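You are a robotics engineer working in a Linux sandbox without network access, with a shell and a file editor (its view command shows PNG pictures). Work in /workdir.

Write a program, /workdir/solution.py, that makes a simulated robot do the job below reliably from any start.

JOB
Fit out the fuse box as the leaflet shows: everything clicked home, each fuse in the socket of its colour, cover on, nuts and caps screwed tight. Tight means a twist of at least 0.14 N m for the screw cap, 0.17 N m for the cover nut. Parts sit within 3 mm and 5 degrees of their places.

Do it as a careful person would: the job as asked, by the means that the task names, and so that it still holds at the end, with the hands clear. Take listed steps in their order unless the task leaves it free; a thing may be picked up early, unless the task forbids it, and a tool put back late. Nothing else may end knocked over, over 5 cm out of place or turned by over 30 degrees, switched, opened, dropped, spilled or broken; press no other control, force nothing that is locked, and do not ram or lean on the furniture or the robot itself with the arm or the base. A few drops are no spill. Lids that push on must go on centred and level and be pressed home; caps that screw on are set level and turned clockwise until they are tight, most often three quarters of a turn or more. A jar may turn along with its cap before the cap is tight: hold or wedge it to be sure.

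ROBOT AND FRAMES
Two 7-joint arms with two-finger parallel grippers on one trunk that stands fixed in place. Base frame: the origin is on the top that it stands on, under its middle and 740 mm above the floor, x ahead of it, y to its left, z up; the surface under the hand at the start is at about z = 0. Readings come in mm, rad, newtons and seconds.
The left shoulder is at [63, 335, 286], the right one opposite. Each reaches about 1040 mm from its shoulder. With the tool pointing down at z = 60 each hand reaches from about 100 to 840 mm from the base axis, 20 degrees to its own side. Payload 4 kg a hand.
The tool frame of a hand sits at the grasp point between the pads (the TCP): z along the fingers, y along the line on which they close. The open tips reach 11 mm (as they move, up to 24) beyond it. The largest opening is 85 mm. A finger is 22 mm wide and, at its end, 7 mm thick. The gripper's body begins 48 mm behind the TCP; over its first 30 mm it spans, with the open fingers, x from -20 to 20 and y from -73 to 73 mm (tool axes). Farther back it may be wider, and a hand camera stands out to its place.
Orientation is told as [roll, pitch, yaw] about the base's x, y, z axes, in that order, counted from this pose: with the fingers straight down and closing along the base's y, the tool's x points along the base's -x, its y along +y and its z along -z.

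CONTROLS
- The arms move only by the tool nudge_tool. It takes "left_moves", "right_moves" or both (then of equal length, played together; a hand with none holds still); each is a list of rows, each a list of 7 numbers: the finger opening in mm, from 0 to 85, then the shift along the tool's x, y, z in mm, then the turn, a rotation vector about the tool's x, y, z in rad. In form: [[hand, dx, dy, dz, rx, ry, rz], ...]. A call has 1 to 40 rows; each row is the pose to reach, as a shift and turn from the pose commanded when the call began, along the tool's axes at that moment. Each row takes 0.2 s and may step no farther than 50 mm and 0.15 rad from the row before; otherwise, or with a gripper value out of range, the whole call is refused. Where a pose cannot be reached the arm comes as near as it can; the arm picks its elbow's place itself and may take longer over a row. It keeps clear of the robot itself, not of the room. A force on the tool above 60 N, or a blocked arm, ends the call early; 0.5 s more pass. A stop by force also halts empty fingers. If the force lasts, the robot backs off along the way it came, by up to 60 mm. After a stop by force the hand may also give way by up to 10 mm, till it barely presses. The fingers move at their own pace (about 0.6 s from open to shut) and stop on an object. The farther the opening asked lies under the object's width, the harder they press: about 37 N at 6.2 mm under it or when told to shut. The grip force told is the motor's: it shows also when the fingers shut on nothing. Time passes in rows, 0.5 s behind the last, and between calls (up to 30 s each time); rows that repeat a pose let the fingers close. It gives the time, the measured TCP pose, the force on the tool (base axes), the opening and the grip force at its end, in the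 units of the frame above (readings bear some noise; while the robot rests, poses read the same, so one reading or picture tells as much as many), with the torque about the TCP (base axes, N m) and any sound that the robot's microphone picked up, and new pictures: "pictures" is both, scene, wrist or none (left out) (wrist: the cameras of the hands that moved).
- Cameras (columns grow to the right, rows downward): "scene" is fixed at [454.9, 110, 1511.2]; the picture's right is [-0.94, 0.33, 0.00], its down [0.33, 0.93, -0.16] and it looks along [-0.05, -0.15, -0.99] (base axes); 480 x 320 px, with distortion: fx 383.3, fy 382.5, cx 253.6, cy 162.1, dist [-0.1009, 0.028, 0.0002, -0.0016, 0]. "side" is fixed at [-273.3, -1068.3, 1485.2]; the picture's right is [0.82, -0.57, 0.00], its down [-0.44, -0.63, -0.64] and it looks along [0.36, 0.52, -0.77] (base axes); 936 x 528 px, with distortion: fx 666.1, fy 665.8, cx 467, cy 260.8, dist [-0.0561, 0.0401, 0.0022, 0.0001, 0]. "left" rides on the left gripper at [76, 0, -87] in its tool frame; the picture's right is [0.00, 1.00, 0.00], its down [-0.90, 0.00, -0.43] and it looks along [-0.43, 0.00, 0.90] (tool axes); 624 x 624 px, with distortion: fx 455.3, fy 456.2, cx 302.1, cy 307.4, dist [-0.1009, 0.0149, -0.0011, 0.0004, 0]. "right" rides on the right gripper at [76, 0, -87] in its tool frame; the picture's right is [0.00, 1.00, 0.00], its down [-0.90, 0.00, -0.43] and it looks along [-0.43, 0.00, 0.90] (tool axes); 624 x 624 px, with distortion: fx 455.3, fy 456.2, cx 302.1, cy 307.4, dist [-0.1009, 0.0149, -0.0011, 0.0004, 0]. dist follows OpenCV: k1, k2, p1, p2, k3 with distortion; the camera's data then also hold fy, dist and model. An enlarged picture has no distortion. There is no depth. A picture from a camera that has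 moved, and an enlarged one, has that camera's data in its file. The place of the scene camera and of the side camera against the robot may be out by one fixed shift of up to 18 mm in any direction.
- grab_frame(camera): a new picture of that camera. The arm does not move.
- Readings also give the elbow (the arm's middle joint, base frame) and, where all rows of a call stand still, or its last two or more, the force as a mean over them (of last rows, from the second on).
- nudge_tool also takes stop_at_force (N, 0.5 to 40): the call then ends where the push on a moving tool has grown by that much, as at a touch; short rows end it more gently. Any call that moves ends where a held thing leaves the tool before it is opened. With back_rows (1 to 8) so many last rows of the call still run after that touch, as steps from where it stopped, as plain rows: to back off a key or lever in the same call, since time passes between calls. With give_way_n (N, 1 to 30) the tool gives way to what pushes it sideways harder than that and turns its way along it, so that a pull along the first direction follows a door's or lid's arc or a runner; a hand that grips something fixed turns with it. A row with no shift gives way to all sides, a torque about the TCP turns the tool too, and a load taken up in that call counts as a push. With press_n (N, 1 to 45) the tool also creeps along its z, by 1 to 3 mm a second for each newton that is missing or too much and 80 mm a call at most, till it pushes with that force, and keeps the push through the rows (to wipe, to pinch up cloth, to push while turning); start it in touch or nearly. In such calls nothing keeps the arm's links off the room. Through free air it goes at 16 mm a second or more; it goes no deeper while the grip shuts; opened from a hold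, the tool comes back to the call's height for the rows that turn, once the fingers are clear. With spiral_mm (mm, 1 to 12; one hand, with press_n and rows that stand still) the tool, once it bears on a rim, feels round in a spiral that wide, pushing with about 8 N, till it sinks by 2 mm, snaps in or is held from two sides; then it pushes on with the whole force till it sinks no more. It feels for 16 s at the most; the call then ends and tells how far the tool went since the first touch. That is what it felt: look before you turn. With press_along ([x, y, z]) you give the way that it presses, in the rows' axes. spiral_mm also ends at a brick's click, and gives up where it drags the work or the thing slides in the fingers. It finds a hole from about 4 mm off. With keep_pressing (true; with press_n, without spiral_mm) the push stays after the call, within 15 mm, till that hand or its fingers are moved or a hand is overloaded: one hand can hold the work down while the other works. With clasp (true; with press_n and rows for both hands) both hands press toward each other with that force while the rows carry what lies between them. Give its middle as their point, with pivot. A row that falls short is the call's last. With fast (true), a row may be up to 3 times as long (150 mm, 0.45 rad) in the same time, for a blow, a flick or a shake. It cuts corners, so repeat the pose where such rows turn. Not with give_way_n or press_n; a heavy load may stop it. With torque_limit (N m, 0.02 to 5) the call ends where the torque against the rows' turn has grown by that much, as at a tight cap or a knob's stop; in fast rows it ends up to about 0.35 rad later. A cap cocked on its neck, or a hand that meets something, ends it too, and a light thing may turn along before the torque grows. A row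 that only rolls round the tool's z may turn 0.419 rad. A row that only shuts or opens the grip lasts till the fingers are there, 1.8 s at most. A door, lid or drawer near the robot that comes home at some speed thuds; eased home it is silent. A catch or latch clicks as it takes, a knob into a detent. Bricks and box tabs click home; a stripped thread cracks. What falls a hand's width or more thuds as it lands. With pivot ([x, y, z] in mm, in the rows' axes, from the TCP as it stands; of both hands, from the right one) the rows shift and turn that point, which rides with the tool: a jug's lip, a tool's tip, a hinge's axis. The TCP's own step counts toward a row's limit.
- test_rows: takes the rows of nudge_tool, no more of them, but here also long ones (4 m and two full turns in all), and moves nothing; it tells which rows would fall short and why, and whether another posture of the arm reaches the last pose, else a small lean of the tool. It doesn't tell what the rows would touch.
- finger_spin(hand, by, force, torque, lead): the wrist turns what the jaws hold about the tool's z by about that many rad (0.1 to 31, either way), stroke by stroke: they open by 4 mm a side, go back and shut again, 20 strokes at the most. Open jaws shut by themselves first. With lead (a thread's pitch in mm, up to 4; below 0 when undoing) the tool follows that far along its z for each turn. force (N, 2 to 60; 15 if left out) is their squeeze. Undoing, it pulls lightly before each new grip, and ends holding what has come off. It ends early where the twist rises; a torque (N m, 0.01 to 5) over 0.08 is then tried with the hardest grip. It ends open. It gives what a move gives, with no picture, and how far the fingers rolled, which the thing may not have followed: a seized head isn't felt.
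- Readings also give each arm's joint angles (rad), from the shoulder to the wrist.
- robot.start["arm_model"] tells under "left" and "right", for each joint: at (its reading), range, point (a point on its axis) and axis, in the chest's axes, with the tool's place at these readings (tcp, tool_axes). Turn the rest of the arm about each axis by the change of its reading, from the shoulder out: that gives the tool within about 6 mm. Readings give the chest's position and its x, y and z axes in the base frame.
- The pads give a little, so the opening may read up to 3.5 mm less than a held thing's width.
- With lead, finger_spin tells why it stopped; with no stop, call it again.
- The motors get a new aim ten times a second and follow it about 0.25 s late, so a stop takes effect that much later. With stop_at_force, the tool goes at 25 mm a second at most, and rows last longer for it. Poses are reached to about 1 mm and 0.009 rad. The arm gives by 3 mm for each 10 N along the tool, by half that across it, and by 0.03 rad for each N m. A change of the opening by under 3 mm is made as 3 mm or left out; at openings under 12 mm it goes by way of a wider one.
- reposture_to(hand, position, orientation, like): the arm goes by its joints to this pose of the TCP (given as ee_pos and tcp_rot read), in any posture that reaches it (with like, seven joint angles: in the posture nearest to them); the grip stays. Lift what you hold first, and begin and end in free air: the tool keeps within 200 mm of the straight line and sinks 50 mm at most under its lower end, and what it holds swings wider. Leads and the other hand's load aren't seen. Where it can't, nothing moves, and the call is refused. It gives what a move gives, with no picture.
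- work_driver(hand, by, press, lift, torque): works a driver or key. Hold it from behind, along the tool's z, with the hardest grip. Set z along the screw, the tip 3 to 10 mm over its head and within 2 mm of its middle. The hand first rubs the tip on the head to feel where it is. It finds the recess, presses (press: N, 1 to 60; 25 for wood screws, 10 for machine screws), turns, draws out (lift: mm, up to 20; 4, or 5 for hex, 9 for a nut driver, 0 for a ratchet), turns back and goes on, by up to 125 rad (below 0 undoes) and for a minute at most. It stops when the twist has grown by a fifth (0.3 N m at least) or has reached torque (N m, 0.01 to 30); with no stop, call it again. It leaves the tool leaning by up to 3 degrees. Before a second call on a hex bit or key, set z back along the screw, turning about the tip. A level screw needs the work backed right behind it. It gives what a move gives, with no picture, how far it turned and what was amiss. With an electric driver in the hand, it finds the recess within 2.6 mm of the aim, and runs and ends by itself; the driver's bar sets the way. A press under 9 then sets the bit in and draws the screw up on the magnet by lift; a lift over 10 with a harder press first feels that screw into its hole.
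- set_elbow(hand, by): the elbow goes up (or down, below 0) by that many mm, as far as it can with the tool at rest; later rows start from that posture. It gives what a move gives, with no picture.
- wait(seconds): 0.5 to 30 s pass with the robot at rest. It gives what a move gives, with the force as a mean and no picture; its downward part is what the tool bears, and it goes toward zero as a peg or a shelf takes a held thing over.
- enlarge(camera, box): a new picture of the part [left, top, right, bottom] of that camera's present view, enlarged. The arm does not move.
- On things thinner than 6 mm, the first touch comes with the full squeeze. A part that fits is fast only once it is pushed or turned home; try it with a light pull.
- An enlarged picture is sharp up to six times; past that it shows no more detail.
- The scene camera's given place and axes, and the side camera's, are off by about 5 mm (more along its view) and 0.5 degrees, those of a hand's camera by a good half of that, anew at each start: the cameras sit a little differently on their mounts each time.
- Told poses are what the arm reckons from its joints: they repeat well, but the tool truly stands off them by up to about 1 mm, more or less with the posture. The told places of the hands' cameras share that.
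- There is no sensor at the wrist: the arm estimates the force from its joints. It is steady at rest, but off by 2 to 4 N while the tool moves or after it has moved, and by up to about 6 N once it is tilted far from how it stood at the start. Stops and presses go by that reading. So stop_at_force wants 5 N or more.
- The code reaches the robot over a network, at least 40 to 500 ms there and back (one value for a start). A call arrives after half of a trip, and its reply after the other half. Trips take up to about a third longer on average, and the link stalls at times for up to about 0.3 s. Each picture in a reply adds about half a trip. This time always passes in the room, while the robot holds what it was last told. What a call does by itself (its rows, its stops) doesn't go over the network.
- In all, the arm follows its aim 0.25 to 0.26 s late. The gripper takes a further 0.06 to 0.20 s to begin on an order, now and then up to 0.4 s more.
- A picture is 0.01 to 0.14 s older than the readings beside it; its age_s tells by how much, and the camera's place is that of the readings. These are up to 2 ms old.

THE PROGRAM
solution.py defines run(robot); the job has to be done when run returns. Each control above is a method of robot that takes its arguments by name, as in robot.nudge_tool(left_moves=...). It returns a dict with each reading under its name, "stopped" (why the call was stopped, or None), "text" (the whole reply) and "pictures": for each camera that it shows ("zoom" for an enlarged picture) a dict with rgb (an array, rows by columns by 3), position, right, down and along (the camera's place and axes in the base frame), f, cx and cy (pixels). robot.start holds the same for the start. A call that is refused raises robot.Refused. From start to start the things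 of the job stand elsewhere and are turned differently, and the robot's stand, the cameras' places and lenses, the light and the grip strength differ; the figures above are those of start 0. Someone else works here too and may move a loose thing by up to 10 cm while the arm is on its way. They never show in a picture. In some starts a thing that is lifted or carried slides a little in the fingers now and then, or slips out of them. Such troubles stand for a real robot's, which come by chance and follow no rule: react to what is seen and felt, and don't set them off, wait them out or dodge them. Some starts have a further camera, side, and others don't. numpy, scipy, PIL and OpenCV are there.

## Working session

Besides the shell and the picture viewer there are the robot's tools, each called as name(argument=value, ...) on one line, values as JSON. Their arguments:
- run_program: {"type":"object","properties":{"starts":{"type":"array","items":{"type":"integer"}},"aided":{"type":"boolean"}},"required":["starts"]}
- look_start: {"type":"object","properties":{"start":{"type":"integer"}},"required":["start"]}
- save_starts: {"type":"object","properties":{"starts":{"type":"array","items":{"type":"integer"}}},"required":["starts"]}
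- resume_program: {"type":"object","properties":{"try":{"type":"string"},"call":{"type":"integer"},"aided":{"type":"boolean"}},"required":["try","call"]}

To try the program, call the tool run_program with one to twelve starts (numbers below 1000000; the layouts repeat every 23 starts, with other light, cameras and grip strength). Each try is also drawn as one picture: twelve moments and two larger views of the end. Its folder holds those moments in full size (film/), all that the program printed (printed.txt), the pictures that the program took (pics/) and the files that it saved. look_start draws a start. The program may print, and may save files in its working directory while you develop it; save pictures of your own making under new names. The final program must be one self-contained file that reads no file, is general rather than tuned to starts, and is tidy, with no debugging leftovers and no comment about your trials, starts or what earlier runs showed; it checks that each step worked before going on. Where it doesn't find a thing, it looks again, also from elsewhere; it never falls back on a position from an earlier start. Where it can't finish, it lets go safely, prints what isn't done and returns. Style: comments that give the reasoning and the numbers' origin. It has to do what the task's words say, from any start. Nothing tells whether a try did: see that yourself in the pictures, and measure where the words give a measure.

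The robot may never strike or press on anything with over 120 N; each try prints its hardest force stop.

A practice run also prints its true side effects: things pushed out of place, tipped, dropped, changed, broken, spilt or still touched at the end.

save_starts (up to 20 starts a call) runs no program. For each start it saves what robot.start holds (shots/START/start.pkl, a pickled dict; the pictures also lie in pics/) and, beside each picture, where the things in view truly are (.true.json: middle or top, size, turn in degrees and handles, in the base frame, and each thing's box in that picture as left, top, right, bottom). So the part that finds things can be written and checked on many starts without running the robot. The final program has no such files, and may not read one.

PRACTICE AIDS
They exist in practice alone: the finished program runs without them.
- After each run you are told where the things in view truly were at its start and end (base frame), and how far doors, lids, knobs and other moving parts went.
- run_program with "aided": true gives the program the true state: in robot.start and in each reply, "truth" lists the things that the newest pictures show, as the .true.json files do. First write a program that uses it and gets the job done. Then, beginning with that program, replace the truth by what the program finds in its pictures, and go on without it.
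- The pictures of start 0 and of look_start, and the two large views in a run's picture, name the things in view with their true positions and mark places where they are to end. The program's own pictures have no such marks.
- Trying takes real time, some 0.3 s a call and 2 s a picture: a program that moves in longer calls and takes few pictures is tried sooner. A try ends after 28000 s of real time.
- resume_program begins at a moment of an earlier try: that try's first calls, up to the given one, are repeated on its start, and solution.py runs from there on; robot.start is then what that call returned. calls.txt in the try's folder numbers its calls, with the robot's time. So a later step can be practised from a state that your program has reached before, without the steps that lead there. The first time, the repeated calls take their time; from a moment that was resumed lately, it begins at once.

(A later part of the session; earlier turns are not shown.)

```bash
cd /workdir; cat src/a_head.py src/b_shapes.py src/c_hand.py
```

```text
"""Fit out the fuse box as its leaflet shows.

The hand cameras survey the bench and find the box and the twenty loose parts by matching
models of them to the pictures.  Each part is then looked at again from close by, stood up
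on a free spot if it lies on its side or is out of the right arm's reach, lined up over its
place in a picture that shows both, pressed or screwed home, and checked.

Units are mm, rad, N and s.  Poses are 4 x 4 matrices in the robot's base frame.
"""
import contextlib
import copy
import functools
import heapq
import itertools

import cv2
import numpy as np
from scipy.optimize import least_squares
from scipy.spatial.transform import Rotation

HANDS = ("left", "right")
UP = np.array([0.0, 0.0, 1.0])
CUBE = np.array(list(itertools.product((-1, 1), repeat=3)))
TOOL_DOWN = np.diag([-1.0, 1.0, -1.0])  # the tool's axes at roll = pitch = yaw = 0


# ------------------------------------------------------------------------------ geometry

def turn(axis, angle):
    """Rotation matrices about coordinate axis 0, 1 or 2; angle may be an array."""
    angle = np.asarray(angle, float)
    i, j = (axis + 1) % 3, (axis + 2) % 3
    R = np.zeros(angle.shape + (3, 3))
    R[..., axis, axis] = 1
    R[..., i, i] = R[..., j, j] = np.cos(angle)
    R[..., j, i] = np.sin(angle)
    R[..., i, j] = -np.sin(angle)
    return R


def pose(position=(0, 0, 0), R=np.eye(3)):
    """Poses from positions and rotation matrices, either of which may be a stack."""
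    position = np.asarray(position, float)
    T = np.zeros(np.broadcast_shapes(position.shape[:-1], R.shape[:-2]) + (4, 4))
    T[..., :3, :3], T[..., :3, 3], T[..., 3, 3] = R, position, 1
    return T


def inverse(T):
    return np.linalg.inv(T)


def placed(T, points):
    """Points of a body's own frame, in the frame in which it has the pose(s) T."""
    points = np.asarray(points, float)
    if points.ndim == 1:
        return T[..., :3, :3] @ points + T[..., :3, 3]
    return points @ np.swapaxes(T[..., :3, :3], -1, -2) + T[..., None, :3, 3]


def twisted(T, about, shift, rotvec):
    """T turned about a point and then shifted."""
    R = Rotation.from_rotvec(rotvec).as_matrix()
    return pose(about + shift - R @ about, R) @ T


def raised(T, height):
    return pose(np.multiply.outer(height, UP)) @ T


def angle_between(A, B):
    return Rotation.from_matrix(A[:3, :3].T @ B[:3, :3]).magnitude()


def length(v):
    return np.linalg.norm(v, axis=-1)


def unit(v):
    return v / length(v)[..., None]


def ramp(x, low, high):
    """0 below low, 1 above high, linear between."""
    return np.clip((x - low) / (high - low), 0, 1)


def circle(count):
    return np.arange(count) * 2 * np.pi / count


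# -------------------------------------------------------------------------------- shapes

# Colour classes.  YELLOW includes tan, and BRASS is yellow or glares, or may look like
# wood; a HOLE in the cover is anything but white.
RED, GREEN, BLUE, YELLOW, WHITE, BLACK, BRASS, HOLE, ANY = range(9)
FILM = 0.1  # thickness given to labels and hole mouths, so that they count as solids


def span(size):
    """A (low, high) pair as it is, or a half width as the pair about zero."""
    return (-size, size) if np.isscalar(size) else size


def block(x, y, z, colour=ANY, at=(0, 0)):
    """A solid: its middle, its half sizes, its radii at bottom and top if it is round, and its colour."""
    low, high = np.array([span(x), span(y), z], float).T
    return (low + high) / 2 + [*at, 0], (high - low) / 2, np.zeros(2), colour


def drum(radius, z, colour=ANY, at=(0, 0)):
    """A cylinder, or a cone if radius is a pair."""
    middle, half, _, _ = block(np.max(radius), np.max(radius), z, colour, at)
    return middle, half, radius + np.zeros(2), colour


def lathe(colour, *profile):
    """Drums for a round body, from its (radius, height) corners."""
    return [drum((r0, r1), (z0, z1), colour) for (r0, z0), (r1, z1) in itertools.pairwise(profile) if z1 > z0]


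def film(z):
    return z, z + FILM


class Body:
    """A body made of upright blocks and drums."""

    def __init__(self, solids):
        self.solids = solids
        self.middle, self.half, self.radii, _ = map(np.array, zip(*solids))
        self.low, self.high = (self.middle - self.half).min(0), (self.middle + self.half).max(0)
        self.centre = (self.low + self.high) / 2
        self.radius = length(self.high - self.low) / 2

    def distance(self, points):
        """Signed distance of points from the body, negative inside."""
        d = points[..., None, :] - self.middle
        bottom, top = self.radii.T
        radius = bottom + (top - bottom) * ramp(d[..., 2] / self.half[:, 2], -1, 1)
        radial, d = np.hypot(d[..., 0], d[..., 1]) - radius, np.abs(d) - self.half
        dx, dy = np.where(top > 0, radial, d[..., 0]), np.where(top > 0, -1e6, d[..., 1])
        outside = np.sqrt(sum(np.maximum(v, 0) ** 2 for v in (dx, dy, d[..., 2])))
        return (outside + np.minimum(np.maximum(np.maximum(dx, dy), d[..., 2]), 0)).min(-1)

    def corners(self):
        """For each solid, points whose convex hull it is."""
        ring = turn(2, circle(12))[:, :, 0]
        return [middle + (np.vstack([r * ring + z * half[2] * UP for r, z in zip(radii, (-1, 1))])
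                          if radii[0] else half * CUBE) for middle, half, radii, _ in self.solids]


class Shape(Body):
    """A body with samples of its faces and edges, to be matched to pictures."""

    def __init__(self, solids):
        super().__init__(solids)
        self._sample_faces(self.radius / 6)  # a few hundred samples whatever the size
        self._sample_edges(min(self.radius / 12, 7))

    def _sample_faces(self, pitch):
        def cells(half):
            count = int(np.ceil(2 * half / pitch))
            return ((np.arange(count) + 0.5) * 2 / count - 1) * half

        rows = []  # position, normal, area, colour
        for middle, half, radii, colour in self.solids:
            for axis, side in itertools.product([2] if radii[0] else range(3), (-1, 1)):
                e = np.roll(np.eye(3), -axis, 0)
                a, b = e[1:] @ half
                grid = [(u, v) for u in cells(a) for v in cells(b)]
                rows += [[*(middle + side * half * e[0] + u * e[1] + v * e[2]), *(side * e[0]),
                          4 * a * b / len(grid), colour]
                         for u, v in grid if not radii[0] or np.hypot(u, v) < radii[int(side > 0)]]
            if radii[0]:
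                heights, slope = cells(half[2]), (radii[1] - radii[0]) / (2 * half[2])
                area = 4 * np.pi * radii.mean() * half[2] * np.hypot(1, slope) / (16 * len(heights))
                rows += [[*(middle + (radii.mean() + slope * z) * n + z * UP), *unit(n - slope * UP), area, colour]
                         for n in turn(2, circle(16))[:, :, 0] for z in heights]
        rows = np.array(rows)
        bare = self.distance(rows[:, :3] + rows[:, 3:6] * FILM / 2) > 0
        rows = rows[bare & (rows[:, 6] > pitch * FILM * 2)]
        self.skin, self.normal, self.area = rows[:, :3], rows[:, 3:6], rows[:, 6]
        self.skin_colour = rows[:, 7].astype(int)

    def _sample_edges(self, pitch):
        rows = []  # position, direction, a direction across
        for middle, half, radii, _ in self.solids:
            levels = (-1, 1) if half[2] > FILM else (1,)
            if radii[0]:
                for z in levels:
                    radius = radii[int(z > 0)]
                    rows += [[*(middle + radius * R[:, 0] + z * half[2] * UP), *R[:, 1], *UP]
                             for R in turn(2, circle(max(12, int(2 * np.pi * radius / pitch))))]
                continue
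            for axis in range(3):
                e = np.roll(np.eye(3), -axis, 0)
                count = int(2 * half[axis] / pitch)
                for u, v, i in itertools.product((-1, 1), (-1, 1), range(count)):
                    corner = u * e[1] + v * e[2] + ((i + 0.5) * 2 / count - 1) * e[0]
                    if axis == 2 or corner[2] in levels:
                        rows.append([*(middle + half * corner), *e[0], *e[1]])
        rows = np.unique(np.round(rows, 6), axis=0)
        # Where the body fills half of the way round, or all of it, there is no edge to be seen.
        across = np.stack([rows[:, 6:], np.cross(rows[:, 3:6], rows[:, 6:])], 1)
        probes = rows[:, None, :3] + 0.4 * FILM * turn(2, circle(24) + 0.1)[:, :2, 0] @ across
        filled = (self.distance(probes) < 0).mean(1)
        self.edges = rows[(np.abs(filled - 0.5) > 0.06) & (filled < 0.9), :6]
        self.edge_pitch = pitch

    def outline(self, eye):
        """Edge points and their directions, with the cylinders' contours as seen from eye."""
        rows = [self.edges]
        for middle, half, radii, _ in self.solids:
            heights = np.arange(self.edge_pitch - half[2], half[2] - 1, self.edge_pitch)
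            if radii[0] and radii[0] == radii[1] and len(heights):
                dx, dy, _ = eye - middle
                graze = np.arccos(min(1, half[0] / np.hypot(dx, dy)))
                for n in turn(2, np.arctan2(dy, dx) + np.array([-graze, graze]))[:, :, 0]:
                    points = middle + half[0] * n + heights[:, None] * UP
                    rows.append(np.c_[points, np.tile(UP, (len(heights), 1))])
        rows = np.vstack(rows)
        return rows[:, :3], rows[:, 3:]


class Thing:
    """A body or shape at a pose."""

    def __init__(self, shape, T):
        self.shape, self.T = shape, T

    @property
    def centre(self):
        return placed(self.T, self.shape.centre)

    def distance(self, points, enough):
        """Distance of points from the thing; exact only where it is less than enough."""
        local = placed(inverse(self.T), points)
        d = length(np.maximum(np.maximum(self.shape.low - local, local - self.shape.high), 0))
        near = d < enough
        if near.any():
            d[near] = self.shape.distance(local[near])
        return d


# All sizes below were measured by fitting these models to close pictures from several sides
# and by touch.  The box's frame has its origin on the bench under the box's middle, x to the
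# right and y toward the sockets, as in the leaflet's view from above.
FLOOR = 16.0
RAIL_Y = -50.0
SLOT_PITCH = 38.55
POCKET_X = 103.0
GROMMET_AT = [(x, 20) for x in (-58, 0, 58)]
SOCKET_AT = [(x, 66) for x in (-87, -29, 29, 87)]
STUD_AT = [(x, 18) for x in (-110, 110)]
LABEL_Y = 38.0  # the sockets' colour labels, on the floor and on the cover

BOX = Shape(
    [block(144.7, 117.7, (0, 11)), block(126.2, 101.2, (11, FLOOR)),
     block(81.5, 17, (FLOOR, 22.8), at=(0, RAIL_Y))]
    + [block(1.2, 101.2, (FLOOR, 25), at=(x, 0)) for x in (-125, 125)]
    + [block(123.8, 1.2, (FLOOR, 25), at=(0, y)) for y in (-100, 100)]
    + [block(1, 9, (FLOOR, 24.7), at=(i * SLOT_PITCH, RAIL_Y + y)) for i in range(-2, 3) for y in (-31, 31)]
    + [s for x in (-POCKET_X, POCKET_X) for s in (
        block(9.66, 34.6, (FLOOR, 21.3), at=(x, RAIL_Y)),
        block(7.55, 32.5, film(21.3), at=(x, RAIL_Y)))]
    + [s for at in GROMMET_AT for s in (
        drum(12.2, (FLOOR, 21.7), at=at), drum(9.2, film(21.7), at=at))]
    + [s for at in SOCKET_AT for s in (
        block(21.75, 21.75, (FLOOR, 35.3), at=at), drum(18.07, (35.3, 71.7), at=at),
        drum(15.17, film(71.7), at=at), block(11, 4.5, film(FLOOR), at=(at[0], LABEL_Y)))]
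    + [s for at in STUD_AT for s in (drum(6, (FLOOR, 65.8), at=at), drum(2.5, (65.8, 78.9), at=at))])

COVER = Shape(
    [block(130.5, 105.5, (0, 51.5), WHITE), block(35, 7, (51.5, 70), WHITE, (0, 10)),
     block(77.9, 23.5, film(51.5), HOLE, (0, RAIL_Y))]
    + [drum(19.2, film(51.5), HOLE, at) for at in SOCKET_AT]
    + [drum(3.8, film(51.5), HOLE, at) for at in STUD_AT]
    + [block(9, 4, film(51.5), ANY, (x, LABEL_Y)) for x, _ in SOCKET_AT])

GROMMET = Shape(lathe(BLACK, (7.5, 0), (9, 2), (9, 6), (12.4, 6), (12.4, 17.2), (11.5, 18),
                      (8.5, 18), (8.5, 22), (5.5, 22), (5.5, 26)))
NUT = Shape(lathe(YELLOW, (7.6, 0), (7.6, 4.4), (12.2, 4.4), (12.2, 14), (11.7, 14.8))
            + [drum(3.9, film(z)) for z in (-FILM, 14.8)])
CAP = Shape([drum(13.9, (0, 10), YELLOW), *lathe(WHITE, (17, 10), (17, 31), (14.3, 34)),
             drum(12.3, film(-FILM)), drum(5.3, film(34))])


def fuse_shape(colour):
    return Shape([drum(6, (0, 5)), *lathe(colour, (6, 5), (10.5, 10.5), (10.5, 46.6), (8, 49)),
                  drum(7, (49, 50.1)), drum(4.4, film(50.1), colour)])


def bar_shape(colour):
    # The margins beside the brass are blocks of their own, so that they get samples.
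    return Shape([block(x, 32, (0, 20), colour) for x in ((-7, -4.5), 4.5, (4.5, 7))]
                 + [block(4.5, 29, (20, 26.5), BRASS)]
                 + [drum(2.8, film(26.5), at=(0, y)) for y in range(-24, 25, 8)])


def module_shape(colour, control):
    """A rail module; its lever, knob or grille marks the front, toward -y."""
    return Shape([block(18, (-41, -18.2), (0, 4.5), colour), block(18, (18.2, 41), (0, 4.5), colour),
                  block(18, 41, (4.5, 45), colour), block(18, 22.5, (45, 67), colour), control])


# ------------------------------------------------------------------- the hand and its grips

PAD_HALF_WIDTH = 11.0
WIDEST = 85.0


def tip_reach(opening):
    """How far the fingertips stand beyond the TCP.  They swing on 57 mm links, which gives
    the stated 11 mm when wide open and 24 mm at most."""
    return np.sqrt(57.15 ** 2 - (opening / 2 - 6) ** 2) - 32.98


@functools.lru_cache(100)
def hand_balls(opening, padding=0):
    """The gripper and its camera as balls (x, y, z, radius) in the tool's frame, measured
    from pictures that one hand took of the other.  padding swells all but the fingers."""
    y, tip = opening / 2, tip_reach(opening)
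    knuckle, crank = np.array([y + 25.5, tip - 51]), np.array([61, -86 + 1.2 * (tip - 11)])
    finger = ([(x, y + 3.5, tip - 3.5, 3.5) for x in (-8, 0, 8)]
              + [(x, y + 6.5, tip - back, 6.5) for x in (-5.5, 5.5) for back in (12, 22, 32)]
              + [(x, y + 8, tip - 44, 7) for x in (-12.5, 12.5)]
              + [(x, *knuckle, 6.5) for x in (-7.5, 0, 7.5)]
              + [(x, *(knuckle + share * (crank - knuckle)), 9) for x in (-6, 6) for share in (0.35, 0.7)]
              + [(0, y + 16, tip - 49, 9), (0, 52, -76, 17), (0, 22, -68, 21), (0, 20, -95, 25), (57, 26, -150, 22)])
    mirrored = [(x, -y, z, r) for x, y, z, r in finger]
    body = [(-38, 0, -100, 20), (48, 0, -102, 18), (80, 0, -98, 21), (57, 0, -150, 22)]
    wrist = [(0, 0, z, 41) for z in range(-125, -280, -35)]
    balls = np.array(finger + mirrored + body + wrist, float)
    balls[balls[:, 3] > 15, 3] += padding
    return balls


class Grip:
    """A way to hold a part: the tool's pose in the part's frame, and the opening there."""

    def __init__(self, T, width, fits):
        self.T, self.width = T, width
        self.fits = fits  # whether the part can be put into the box in this grip


def grips_across(shape, axis, faces, fit_tips=None):
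    """Grips that close along one of the part's axes on two faces of a block, in steps of 15
    degrees round that axis.

    The pads go as deep as they can while their corners stay 1.5 mm inside the block: then the
    part can lie on any of its sides with the fingers clear of the bench.  Straight from above,
    with the tips at the height fit_tips, is the grip in which it goes into the box.
    """
    middle, half, _, _ = faces
    closing, width, grips = np.eye(3)[axis], 2 * half[axis], []
    for along in np.round(turn(axis, circle(24))[:, :, (axis + 1) % 3], 9):
        tips = middle + np.sign(along) * (half - PAD_HALF_WIDTH * np.abs(np.cross(closing, along)) - 1.5)
        fits = along[2] == -1 and fit_tips is not None
        if fits:
            tips[2] = fit_tips
        # More than 46 mm behind the tips the fingers' links close in on the part.
        tips -= along * max(0, ((tips - shape.skin) @ along).max() - 46)
        for y in (closing, -closing):
            T = pose(tips - tip_reach(width) * along, np.c_[np.cross(y, along), y, along])
            balls = hand_balls(width + 1)
            if (shape.distance(placed(T, balls[:, :3])) > balls[:, 3]).all():
                grips.append(Grip(T, width, fits))
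    return grips


UPRIGHT, UPSIDE_DOWN = np.eye(3), turn(1, np.pi)
ON_SIDES = [turn(1, np.pi / 2), turn(1, -np.pi / 2)]
ON_ENDS = [turn(0, np.pi / 2), turn(0, -np.pi / 2)]


class Kind:
    """A kind of loose part.

    rests: the ways in which it can lie on the bench.
    symmetry: how many turns about its axis leave it the same (24 stands for round).
    The heights of its foot in the box are: hover, clear of all that it could meet if off
    centre; entered, under which it has surely found its hole; and seat, when it is home.
    push is the force that takes it there, unless it has a thread with a pitch and a torque.
    """

    def __init__(self, name, count, shape, colour, rests, symmetry, grips,
                 hover, entered, seat, push, clicks=False, pitch=0, torque=0):
        self.name, self.count, self.shape, self.colour = name, count, shape, colour
        self.symmetry, self.is_round, self.grips = symmetry, symmetry > 2, grips
        self.hover, self.entered, self.seat = hover, entered, seat
        self.push, self.clicks, self.pitch, self.torque = push, clicks, pitch, torque
        # Each rest as a pose with the middle over the origin and the lowest point on the bench.
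        corners = np.vstack(shape.corners())
        self.rests = [pose([*-(R @ shape.centre)[:2], -(corners @ R[2]).min()], R) for R in rests]
        outer = shape.edges[::len(shape.edges) // 60 + 1, :3]
        self.balls = np.c_[outer, np.full(len(outer), shape.radius / 20)]  # for keeping it clear

    def __str__(self):
        return self.name

    def equivalents(self, T):
        """The poses in which it looks as it does in the pose T."""
        return T @ pose(R=turn(2, circle(self.symmetry)))


def round_kind(name, count, shape, colour, width, floor, fit_tips, **home):
    # Every other grip is the one before it with the part turned half round.
    grips = grips_across(shape, 1, block(width / 2, width / 2, (floor, shape.high[2])), fit_tips)[::2]
    # Lying close to something, it may leave room only for a grip by its ends.
    grips += grips_across(shape, 2, block(width / 2 - 3, 20, (0, shape.high[2])))[:2]
    return Kind(name, count, shape, colour, [UPRIGHT, ON_SIDES[0], UPSIDE_DOWN], 24, grips, **home)


def bar_kind(name, colour):
    shape = bar_shape(colour)
    # The pocket's wall comes up to 5 mm of the bar's height; the tips stay 3 mm over it.
    grips = (grips_across(shape, 0, block(7, 20, (0, 20)), fit_tips=8)
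             + grips_across(shape, 1, block(7, 32, (0, 20))) + grips_across(shape, 2, block(7, 20, (0, 26))))
    return Kind(name, 1, shape, colour, [UPRIGHT, ON_SIDES[0], ON_ENDS[0], UPSIDE_DOWN], 2, grips,
                hover=34, entered=19.3, seat=FLOOR + 0.6, push=32, clicks=True)


def module_kind(name, colour, control):
    shape = module_shape(colour, control)
    # Between its neighbours a module can only be held by its nose, just over the shoulders.
    # The other grips, by its sides or by a shoulder, also keep off the lever.
    grips = (grips_across(shape, 1, block(18, 22.5, (45, 67)), fit_tips=47)
             + grips_across(shape, 0, block(18, 18, (12, 50)))
             + [grip for y in (-36, 36) for grip in grips_across(shape, 2, block(18, 10, (0, 45), at=(0, y)))])
    return Kind(name, 1, shape, colour, [UPRIGHT, *ON_SIDES, *ON_ENDS, UPSIDE_DOWN], 1, grips,
                hover=102, entered=22, seat=19, push=28, clicks=True)


def lever(colour):
    return block(15, 3.5, (67, 76), colour, (0, -10.5))


GROMMET_KIND = round_kind("grommet", 3, GROMMET, BLACK, 25, 0, 9,
                          hover=32, entered=19.5, seat=FLOOR + 0.6, push=32, clicks=True)
NEUTRAL_BAR, EARTH_BAR = bar_kind("neutral bar", BLUE), bar_kind("earth bar", GREEN)
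MODULES = [  # from left to right, as in the leaflet
    module_kind("main switch", RED, lever(BLACK)),
    module_kind("earth-leakage breaker", WHITE, lever(BLUE)),
    module_kind("timer", BLACK, drum(7.5, (67, 73), WHITE, (0, -8))),
    module_kind("bell transformer", YELLOW, block(13, 8, film(67), ANY, (0, -11)))]
FUSES = {colour: round_kind(name + " fuse", 1, fuse_shape(colour), colour, 21, 14, 35.5,
                            hover=82, entered=40.5, seat=38, push=8)
         for colour, name in ((GREEN, "green"), (RED, "red"), (BLUE, "blue"), (YELLOW, "yellow"))}
COVER_KIND = Kind("cover", 1, COVER, WHITE, [UPRIGHT], 1,
                  grips_across(COVER, 1, block(15, 7, (52, 70), at=(0, 10)), fit_tips=54),
                  hover=104, entered=19, seat=16.8, push=15)
NUT_KIND = round_kind("nut", 2, NUT, YELLOW, 24.7, 0, 3.5,
                      hover=89, entered=76.8, seat=68.6, push=6, pitch=1.25, torque=0.25)
CAP_KIND = round_kind("cap", 4, CAP, WHITE, 34, 0, 14,
                      hover=98, entered=73, seat=62, push=6, pitch=3, torque=0.21)
KINDS = [GROMMET_KIND, EARTH_BAR, NEUTRAL_BAR, *MODULES, *FUSES.values(), COVER_KIND, NUT_KIND, CAP_KIND]


class Part(Thing):
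    """A part, with the pictures that have shown it at its pose, and whether it lies flat on the bench."""

    def __init__(self, kind, T, quality=0.0, views=(), flat=True):
        super().__init__(kind.shape, T)
        self.kind, self.quality, self.views, self.flat = kind, quality, views, flat
        self.installed = False
        self.doubted = False  # if it isn't at T any more, or may not be

    def overlaps(self, other):
        return min(a.distance(b.centre[None], 6)[0] for a, b in ((self, other), (other, self))) < 6
```

```bash
cd /workdir; cat src/d_vision.py
```

```text
# -------------------------------------------------------------------------------- vision

class Camera:
    """What has been learnt about one hand's camera."""

    def __init__(self):
        self.mount = np.eye(4)  # its true pose relative to the told one
        self.wood_tints = []

    def colours(self, rgb):
        """For each colour class, how well each pixel fits it (0 to 1), and the same for wood.

        Exposure and colour cast vary, so the bench's wood is the reference.  In log ratios,
        red = log R/G and blue = log B/G, wood lies at (0.25, -0.31) from a neutral grey; the
        limits are set between the spreads of the parts' faces in pictures of all lightings.
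        """
        r, g, b = np.moveaxis(np.log(cv2.GaussianBlur(rgb.astype(np.float32), (0, 0), 0.8) + 3), 2, 0)
        red, blue = r - g, b - g
        woody = (red > 0.17) & (red < 0.45) & (np.abs(red + blue + 0.07) < 0.12) & (g > 3.4)
        if woody.mean() > 0.15 or not self.wood_tints:
            self.wood_tints.append([np.median(red[woody]), np.median(blue[woody])])
        tint = np.median(self.wood_tints, 0).astype(np.float32)
        red, blue = red - tint[0] + 0.25, blue - tint[1] - 0.31
        warmth, yellowness = red - blue, -red - blue
        wood = (np.abs(warmth - 0.56) < 0.2) & (np.abs(yellowness - 0.06) < 0.09) & (g > 3.2)
        light = g - np.median(g[wood] if wood.mean() > 0.02 else g - 0.6)

        maps = np.full((ANY + 1,) + g.shape, 0.5, np.float32)
        maps[RED] = ramp(red, 0.36, 0.5) * ramp(-yellowness, 0.12, 0.3)
        # Green blurred into wood is a dark olive; bright pixels of that hue are glaring brass.
        olive = ramp(yellowness, 0.11, 0.19) * ramp(-red, -0.12, -0.02) * ramp(-light, -0.3, -0.1)
        maps[GREEN] = np.maximum(ramp(-red, 0.08, 0.2) * ramp(-blue, -0.02, 0.12), olive)
        maps[BLUE] = ramp(blue, 0.06, 0.18)
        maps[YELLOW] = ramp(yellowness, 0.11, 0.19) * ramp(red, -0.16, -0.06)
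        plain = 1 - maps[:WHITE].max(0)
        grey = plain * ramp(-warmth, -0.4, -0.25)
        # A white part's shaded sides are grey: they count neither for it nor against it.
        maps[WHITE] = grey * (0.5 + 0.5 * ramp(light, 0.05, 0.4))
        maps[BLACK] = np.maximum(grey * ramp(-light, -0.45, -0.15), plain * ramp(-light, 0.7, 1.1))
        maps[BRASS] = 0.5 + 0.5 * np.maximum(maps[YELLOW], plain * ramp(light, 0.5, 0.75))
        maps[HOLE] = 1 - maps[WHITE]
        # Blur, shade and glare spoil a colour, so only wood counts fully against it.
        maps[:WHITE] = np.maximum(maps[:WHITE], 0.35 * ~wood)
        return maps.astype(np.float16), wood


def camera_pose(picture):
    axes = np.c_[picture["right"], picture["down"], picture["along"]]
    return pose(picture["position"], Rotation.from_matrix(axes).as_matrix())


class View:
    """One picture, undistorted.  in_front are the robot's own balls at that moment."""

    def __init__(self, picture, camera, in_front):
        self.focal = np.array([picture["f"], picture["fy"]])
        self.middle = np.array([picture["cx"], picture["cy"]])
        K = np.array([[self.focal[0], 0, self.middle[0]], [0, self.focal[1], self.middle[1]], [0, 0, 1]])
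        rgb = cv2.undistort(picture["rgb"], K, np.array(picture["dist"]))
        self.size = np.array(rgb.shape[1::-1])
        self.smooth = cv2.GaussianBlur(rgb.astype(np.float32), (0, 0), 0.7)
        self.maps, self.wood = camera.colours(rgb)
        self.told = camera_pose(picture)
        self.camera = camera
        self.blocked = np.zeros(rgb.shape[:2], np.uint8)
        sphere = unit(np.array([p for p in itertools.product((-1, 0, 1), repeat=3) if any(p)]))
        for ball in in_front:
            self.paint(self.blocked, ball[:3] + (ball[3] * 1.05 + 0.5) * sphere)
        self.heed([])

    @property
    def T(self):
        return self.told @ self.camera.mount

    @property
    def eye(self):
        return self.T[:3, 3]

    def depth(self, points):
        return (points - self.eye) @ self.T[:3, 2]

    def project(self, points):
        T = self.T
        local = (points - T[:3, 3]) @ T[:3, :3]
        return local[..., :2] / np.maximum(local[..., 2:], 1) * self.focal + self.middle

    def on_level(self, pixels, height):
        """Where the rays through pixels come down to a height."""
        xy = (np.asarray(pixels, float) - self.middle) / self.focal
        rays = np.concatenate([xy, np.ones(xy.shape[:-1] + (1,))], -1) @ self.T[:3, :3].T
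        return self.eye + rays * (height - self.eye[2]) / np.minimum(rays[..., 2:], -1e-3)

    def lookup(self, pixels):
        """Array indices of pixels, and whether they lie in the picture."""
        inside = ((pixels > 2) & (pixels < self.size - 3)).all(-1)
        ij = np.clip(pixels + 0.5, 0, self.size - 1).astype(int)
        return (ij[..., 1], ij[..., 0]), inside

    def open_to(self, points):
        """Whether points are in the picture and not behind the robot."""
        index, inside = self.lookup(self.project(points))
        return inside & (self.blocked[index] == 0)

    def paint(self, mask, points, value=1):
        """Fill the picture of the convex hull of points."""
        points = points[self.depth(points) > 15]
        if len(points) > 2:
            pixels = np.clip(self.project(points), -5000, 5000).round().astype(np.int32)
            cv2.fillConvexPoly(mask, cv2.convexHull(pixels), float(value))

    def tops(self, things):
        """For each pixel the top of the highest solid of things that shows there, or 0.
        The outlines are two pixels wider all round, for the blur."""
        tops = np.zeros(self.blocked.shape, np.float32)
        solids = [placed(thing.T, corners) for thing in things for corners in thing.shape.corners()]
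        for corners in sorted(solids, key=lambda corners: corners[:, 2].max()):
            self.paint(tops, corners, corners[:, 2].max())
        return cv2.dilate(tops, np.ones((5, 5), np.uint8))

    def heed(self, things):
        """Note for each pixel the height under which the robot or things may hide a point."""
        self.known, self.hidden_under = things, np.where(self.blocked, np.inf, self.tops(things))
        return self

    def shows_bare(self, thing):
        """Whether there is bare wood where a thing should appear."""
        points = placed(thing.T, thing.shape.skin)
        return (self.open_to(points) & self.wood[self.lookup(self.project(points))[0]]).mean() > 0.8

    def unhidden(self, points, things):
        """Whether the lines of sight to points pass all things, tried at growing steps."""
        steps = np.array([1.5, 3, 5, 8, 12, 17, 23, 30, 39, 50, 63, 80, 100])
        probes = points[:, None] + unit(self.eye - points)[:, None] * steps[:, None]
        seen = self.open_to(points)
        for thing in things:
            seen[seen] = thing.distance(probes[seen], 0.01).min(1, initial=1) > -0.05
        return seen

    def changes_since(self, before):
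        """A copy of this view in which a part can only be where an earlier picture from the
        same place was different, and the mask of those pixels."""
        pixels = np.stack(np.meshgrid(*map(np.arange, self.size)), -1)
        old = cv2.remap(before.smooth, before.project(self.on_level(pixels, 40)).astype(np.float32), None,
                        cv2.INTER_LINEAR, borderMode=cv2.BORDER_REPLICATE)
        new, old, near = np.log(self.smooth + 30), np.log(old + 30), np.ones((3, 3), np.uint8)
        new -= np.median(new - old, (0, 1))  # the exposure may differ
        # A pixel has changed if it is unlike all old ones next to it; grain stays under 0.06.
        change = np.maximum(new - cv2.dilate(old, near), cv2.erode(old, near) - new).max(-1)
        change[cv2.dilate(self.blocked, near, iterations=10) > 0] = 0  # the fingers move with the camera
        # A white part on white shows by its rim alone, so each patch is filled out.
        mask = np.zeros_like(self.blocked)
        for patch in blobs(cv2.dilate((change > 0.1).astype(np.uint8), near), 100):
            cv2.fillConvexPoly(mask, cv2.convexHull(patch.astype(np.int32)), 1)
        view = copy.copy(self)
        view.maps = self.maps * mask
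        return view, mask

    def edges_across(self, pixels, normals, reach):
        """The contrast along normals at half-pixel steps, out to reach on both sides and one
        step more.  It is relative to the brightness there; grain stays under 0.04."""
        line = pixels[:, None] + np.arange(-reach - 1, reach + 1.01, 0.5)[:, None] * normals[:, None]
        along = normals[:, None, ::-1] * [1, -1]
        profile = np.mean([cv2.remap(self.smooth, (line + o * along).astype(np.float32), None,
                                     cv2.INTER_LINEAR) for o in (-1.5, 0, 1.5)], 0)
        return length(profile[:, 2:] - profile[:, :-2]) / (profile.mean((1, 2)) + 25)[:, None]


ON_BENCH = np.array([20, 20, 0.4, 1e-4, 1e-4, 0.5])  # spreads for fit_edges: shifts, then turns
LEVEL = np.array([10, 10, 3, 0.004, 0.004, 0.05])
LOOSE = np.array([10, 10, 10, 0.3, 0.3, 0.3])
NEARLY = np.array([1, 1, 1, 0.005, 0.005, 0.005])

SCATTER = np.vstack([np.zeros(6), np.random.default_rng(0).normal(size=(700, 6))])


def edge_profiles(views, shape, T, reach, axes):
    """For the shape's visible edge points: by how many pixels each moves across its edge for
    shifts along and turns about axes, and the pictures' contrast across the edge."""
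    centre, rates, contrasts = placed(T, shape.centre), [np.zeros((0, 6))], [np.zeros((0, 4 * reach + 3))]
    for view in views:
        points, directions = shape.outline(placed(inverse(T), view.eye))
        points, directions = placed(T, points), directions @ T[:3, :3].T
        seen = view.unhidden(points, [Thing(shape, T), *view.known])
        # Edges that crowd together in the picture count once.
        kept = np.flatnonzero(seen)[np.unique(view.project(points[seen]) // 3, axis=0, return_index=True)[1]]
        points, directions = points[kept], directions[kept]
        if len(points) >= 8:
            pixels = view.project(points)
            normals = unit(view.project(points + 0.1 * directions) - pixels + 1e-9)[:, ::-1] * [1, -1]
            motions = [*axes.T, *(np.cross(a, points - centre) for a in axes.T)]
            rates.append(np.transpose([((view.project(points + 1e-4 * m) - pixels) * normals).sum(1) * 1e4
                                       for m in motions]))
            contrasts.append(view.edges_across(pixels, normals, reach))
    return np.vstack(rates), np.vstack(contrasts)


def best_motion(rates, peaks, reach, spread):
    """The motion within reach that lays the most edge points on peaks of contrast, found by
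    trying many at ever finer scales.  Going for the nearest peaks would mix up parallel edges."""
    best, scale = np.zeros(6), np.minimum(spread, 0.5 * reach / (np.sqrt((rates ** 2).mean(0)) + 1e-9))
    for shrink in (1, 0.4, 0.15):
        width = int(shrink * reach / 3) * 2 + 3
        ridges = cv2.GaussianBlur(cv2.dilate(peaks, np.ones((1, width), np.uint8)), (width + 2, 1), 0)
        tries = best + shrink * scale * SCATTER
        steps = np.clip(2 * (rates @ tries.T + reach) + 0.5, 0, 4 * reach).astype(int)
        scores = np.take_along_axis(ridges, steps, 1).mean(0) - 0.001 * ((tries / spread) ** 2).sum(1)
        best = tries[scores.argmax()]
    return best


def fit_edges(views, shape, T, spread, reach, axes=np.eye(3)):
    """Move a shape so that its edges lie on those of the pictures, up to reach pixels away.

    spread is how far it may be from T, as standard deviations along and about axes.
    Returns the pose and the share of its visible edges that were found within a pixel.
    """
    moved, support = np.zeros(6), 0.0
    for stage, reach in enumerate((int(reach), 3, 2, 2)):
        rates, contrast = edge_profiles(views, shape, T, reach, axes)
        if len(rates) == 0:
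            return T, 0.0
        before, here, after = contrast[:, :-2], contrast[:, 1:-1], contrast[:, 2:]
        # Capped, so that a few glaring edges don't outweigh many plain ones.
        peaks = np.where((here >= after) & (here > before), np.minimum(here, 0.2), 0)
        if stage == 0:
            step = best_motion(rates, peaks, reach, spread)
        else:
            steps = np.arange(-reach, reach + 0.01, 0.5)
            at = np.arange(len(peaks)), (peaks * np.exp(-1.4 * (steps / reach) ** 2)).argmax(1)
            bend = np.minimum(before[at] - 2 * here[at] + after[at], -1e-9)
            offsets, found = steps[at[1]] + 0.25 * (before[at] - after[at]) / bend, peaks[at] > 0.05
            # The edges' errors go together, so all of them count as one reading good to 0.15 px.
            step, weight = np.zeros(6), 1 / (0.15 ** 2 * len(rates))
            for scale in (reach, reach / 2, reach / 3, reach / 4):
                w = weight * found / (1 + ((offsets - rates @ step) / scale) ** 2) ** 2
                step = np.linalg.solve(rates.T * w @ rates + np.diag(spread ** -2.0),
                                       rates.T * w @ offsets - moved / spread ** 2)
            support = np.mean(found & (np.abs(offsets - rates @ step) < 1))
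        moved += step
        T = twisted(T, placed(T, shape.centre), axes @ step[:3], axes @ step[3:])
    return T, support


def colour_match(view, shape, T):
    """For poses T: by how many pixels the shape's colours outweigh other ones where it would
    appear, the same as a share of the pixels that count, and the share of it that shows."""
    points = placed(T, shape.skin)
    normals = shape.normal @ np.swapaxes(T[..., :3, :3], -1, -2)
    facing = np.maximum((normals * (view.eye - points)).sum(-1), 0) * (shape.skin_colour != ANY)
    area = shape.area * facing * view.focal.prod() / np.maximum(view.depth(points), 20) ** 3
    index, inside = view.lookup(view.project(points))
    shown = area * (inside & (points[..., 2] > view.hidden_under[index]))
    fit = 2 * view.maps[(shape.skin_colour, *index)].astype(float) - 1
    # The light comes from above, so a wrong colour counts less on an upright face, and least
    # on a white one, which takes on that of the wood.
    upright = np.where(shape.skin_colour == WHITE, 0.15, 0.5)
    counted = shown * np.where(fit > 0, 1, upright + (1 - upright) * np.maximum(normals[..., 2], 0))
    score = (counted * fit).sum(-1)
    return score, score / (counted.sum(-1) + 1), shown.sum(-1) / (area.sum(-1) + 1)


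def blobs(mask, smallest):
    """The pixels (column, row) of each connected patch of at least the smallest area."""
    count, labels, stats, _ = cv2.connectedComponentsWithStats(mask.astype(np.uint8))
    return [np.argwhere(labels == i)[:, ::-1] for i in range(1, count) if stats[i, 4] >= smallest]


def seeds(view, kind, wanted):
    """Points over the bench where a patch of its colour suggests a part of this kind."""
    mask = cv2.morphologyEx(((view.maps[kind.colour] > 0.55) & (view.hidden_under == 0)).astype(np.uint8),
                            cv2.MORPH_OPEN, np.ones((2, 2), np.uint8))
    size = np.sort(kind.shape.high - kind.shape.low)
    places = []
    for patch in blobs(mask, 15):
        points = view.on_level(patch, size[0] / 2)
        points = points[wanted(points)]
        if len(points) == 0:
            continue
        area = len(points) * (view.depth(points.mean(0)) / view.focal[0]) ** 2
        if area < 0.15 * size[0] * size[1] or area > 12 * size[1] * size[2]:
            continue
        # A patch too large for one part may be several that touch: try it cell by cell.
        pitch = 1e5 if area < 1.8 * size[1] * size[2] else 0.8 * size[1]
        _, cell, counts = np.unique((points[:, :2] - points[:, :2].min(0)) // pitch, axis=0,
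                                    return_inverse=True, return_counts=True)
        places += [points[cell.ravel() == i].mean(0)
                   for i in np.flatnonzero(counts > 0.3 * counts.max())]
    return places


def colour_score(views, shape, T):
    return sum(colour_match(view, shape, T)[0] for view in views)


def flat_guesses(views, kind, place, sectors):
    """Parts lying flat on the bench round a point, placed so as to fit the pictures' colours.
    Most look much alike from both ends, so each of so many sectors of yaw gives its own."""
    shape, eye = kind.shape, views[-1].eye
    around = np.array([(x, y, 0) for x in (-1, 0, 1) for y in (-1, 0, 1)])
    for rest in kind.rests:
        spins = not (kind.is_round and abs(rest[2, 2]) > 0.9)
        at = (eye + (place - eye) * (placed(rest, shape.centre)[2] - eye[2]) / (place - eye)[2]) * [1, 1, 0]
        for yaws in np.split(circle(24), sectors) if spins else [np.zeros(1)]:
            best_at, stride = at, 0.25 * shape.radius
            for halving in range(5):
                T = pose((best_at + stride * around)[:, None], turn(2, yaws)) @ rest
                i, j = np.unravel_index(colour_score(views, shape, T).argmax(), T.shape[:2])
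                best_at, stride = best_at + stride * around[i], stride * 0.55
                yaws = yaws[j] + np.array([0, -0.17, 0.17] if spins else [0]) * 0.6 ** halving
            yield Part(kind, T[i, j])


def free_guesses(views, kind, places):
    """Parts that lie anyhow, as on or against other things, with their middles near places.

    Random poses climb toward the pictures' colours by ever smaller steps.  They turn only as
    far as the gaps between them call for, since shade misleads about the way a part faces."""
    shape, chance = kind.shape, np.random.default_rng(0)
    count, finalists, turning = (120, 120, 0.1) if kind.is_round else (600, 60, 0.6)
    T = pose(chance.choice(places, count), Rotation.from_quat(chance.normal(size=(count, 4))).as_matrix())
    for step, survivors in zip(0.4 * 0.7 ** np.arange(7), np.geomspace(count, finalists, 7).astype(int)):
        steps = step * SCATTER[:20]
        T = T[:, None] @ pose(shape.radius * steps[:, :3], Rotation.from_rotvec(turning * steps[:, 3:]).as_matrix())
        scores = np.array([colour_score(views, shape, tries @ pose(-shape.centre)) for tries in T])
        T = T[range(len(T)), scores.argmax(1)][np.argsort(-scores.max(1))[:survivors]]
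    return [Part(kind, middle @ pose(-shape.centre), flat=False) for middle in T]


def best_match(views, guesses, least_seen):
    """The part that best explains the pictures, from guesses that are fitted to their edges,
    with the number of pixels that it explains; or (None, 0).  Its quality is that in the last
    picture, where the share least_seen of it must show."""
    def odds(part):
        if not part.flat:  # with its greater freedom it can be made to fit better by chance
            return 0.8
        # From afar a part on its head looks like one on its foot, which is far more common.
        return 1 if part.T[2, 2] > -0.9 else 0.8 if views[-1].depth(part.centre) < 300 else 0.5

    def clearance(kind, T):
        return gap(balls_at(T, kind.balls * [1, 1, 1, 0]), [BENCH_TOP, *views[-1].known], MAST)

    scored = [(odds(guess) * colour_score(views, guess.shape, guess.T), guess) for guess in guesses]
    best, most, enough = None, 0, max(10, 0.6 * max(score for score, _ in scored))
    for guess in (guess for score, guess in scored if score > enough):
        shape, spread, explained = guess.shape, ON_BENCH if guess.flat else LOOSE, 0
        reach = np.clip(6 * views[-1].focal[0] / views[-1].depth(guess.centre), 4, 20)  # 6 mm
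        T, support = fit_edges(views, shape, guess.T, spread, reach)
        for view in views:
            if len(views) > 1:  # each picture's place is off by its own mm or so
                T_there, support = fit_edges([view], shape, T, np.minimum(spread, NEARLY), 3)
            score, purity, shown = colour_match(view, shape, T if len(views) == 1 else T_there)
            explained += odds(guess) * score * support ** 2
        explained *= 1 - 0.6 * ramp(-clearance(guess.kind, T), 3, 7)  # it can't be sunk into another thing
        if shown > least_seen and explained > most:
            best, most = Part(guess.kind, T, support * ramp(purity, 0.05, 0.45), views, guess.flat), explained
    if best and not best.flat:
        # The pictures give its height to a few mm only; what it rests on gives it better.
        lifted = raised(best.T, np.arange(-4, 5, 0.5))
        lowest = np.argmax(clearance(best.kind, lifted) > -0.3)
        if lowest > 0:
            best.T, _ = fit_edges(views, best.shape, lifted[lowest], LOOSE * [1, 1, 0.01, 0.05, 0.05, 0.05], 5)
    return best, most


def stands_alone(view, part):
    """Whether there is mostly bare wood round a part, so that it isn't a piece of something
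    larger.  What can't be seen counts half."""
    inner = np.pad(view.tops([part]) > 0, 3).astype(np.uint8)
    ring = np.argwhere(cv2.dilate(inner, np.ones((7, 7), np.uint8)) > inner) - 3
    index, inside = view.lookup(ring[:, ::-1])
    return inside.mean() > 0.9 and np.where(view.hidden_under[index] > 0, 0.5, ~view.wood[index]).mean() < 0.22


GOOD = 0.5  # true matches come out over 0.6, chance ones under 0.4


def find_parts(view, kinds, wanted, least=GOOD):
    """Parts of these kinds that lie on the bench in a picture, apart from the things it heeds.
    wanted tells for points whether to search there; least is the quality asked for."""
    matches = [best_match([view], flat_guesses([view], kind, place, 2), 0.7)
               for kind in kinds for place in seeds(view, kind, wanted)]
    parts = []
    for part, _ in sorted(matches, key=lambda m: -m[1]):
        if part and part.quality > least and stands_alone(view, part):
            if colour_match(view, part.shape, part.T)[2] > 0.6:  # else a better match has explained these pixels
                parts.append(part)
                view.heed([*view.known, part])
    return parts


def find_again(views, part):
    """A part near where it is believed to be, in pictures of which the last is a close one; or None."""
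    guesses = [part, *flat_guesses(views, part.kind, part.centre, 24)] if part.flat else [part]
    seen, _ = best_match(views, guesses, 0.3)
    if len(views) > 1 and not (seen and seen.flat and seen.quality > 0.6):
        guesses += free_guesses(views, part.kind, [part.centre])
        seen, _ = best_match(views, guesses, 0.3)
    return seen


def find_fallen(views, earlier, kind, known):
    """A part of this kind that has come into view since earlier pictures were taken from the
    same places, wherever and however it lies; or None."""
    views, masks = zip(*(view.changes_since(before) for view, before in zip(views, earlier)))
    views, matches = [view.heed(known) for view in views], [(None, 0)]
    for view, mask in zip(views, masks):
        for patch in sorted(blobs(mask, 150), key=len)[-3:]:
            places = view.on_level(patch.mean(0), np.arange(10, 125, 5)[:, None])
            # Along that ray, only places that have changed in the other pictures too will do.
            for other, other_mask in zip(views, masks):
                index, _ = other.lookup(other.project(places))
                places = places[(other_mask[index] > 0) | (other.hidden_under[index] > places[:, 2])]
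            if len(places):
                matches.append(best_match(views, free_guesses(views, kind, places), 0))
    return max(matches, key=lambda match: match[1])[0]


def find_box(view):
    """The box's pose, by the blue and green floors of its two bar pockets; or None."""
    def pockets(colour):
        return [view.on_level(patch, FLOOR).mean(0) for patch in
                blobs(cv2.dilate(((view.maps[colour] > 0.5) & (view.blocked == 0)).astype(np.uint8),
                                 np.ones((5, 5), np.uint8)), 200)]

    best, most = None, GOOD
    for blue, green in itertools.product(pockets(BLUE), pockets(GREEN)):
        if abs(length(green - blue) - 2 * POCKET_X) < 14:
            R = turn(2, np.arctan2(*(green - blue)[1::-1]))
            T = pose(((green + blue) / 2 - RAIL_Y * R[:, 1]) * [1, 1, 0], R)
            T, support = fit_edges([view], BOX, T, LEVEL * [1, 1, 2, 1, 1, 1], 12)
            if support > most:
                best, most = T, support
    return best


def read_labels(views, box):
    """The colours of the sockets from left to right, by the labels in front of them."""
    patch = np.array(list(itertools.product(range(-10, 11, 2), (-3, 0, 3), [FLOOR + 0.3])))
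    scores = np.zeros((len(SOCKET_AT), ANY + 1))
    for view, (i, (x, _)) in itertools.product(views, enumerate(SOCKET_AT)):
        points = placed(box, patch + [x, LABEL_Y, 0])
        points = points[view.unhidden(points, [Thing(BOX, box)])]
        scores[i] += view.maps[(slice(None), *view.lookup(view.project(points))[0])].sum(1)
    return max(itertools.permutations(FUSES), key=lambda order: scores[range(len(order)), order].sum())
```

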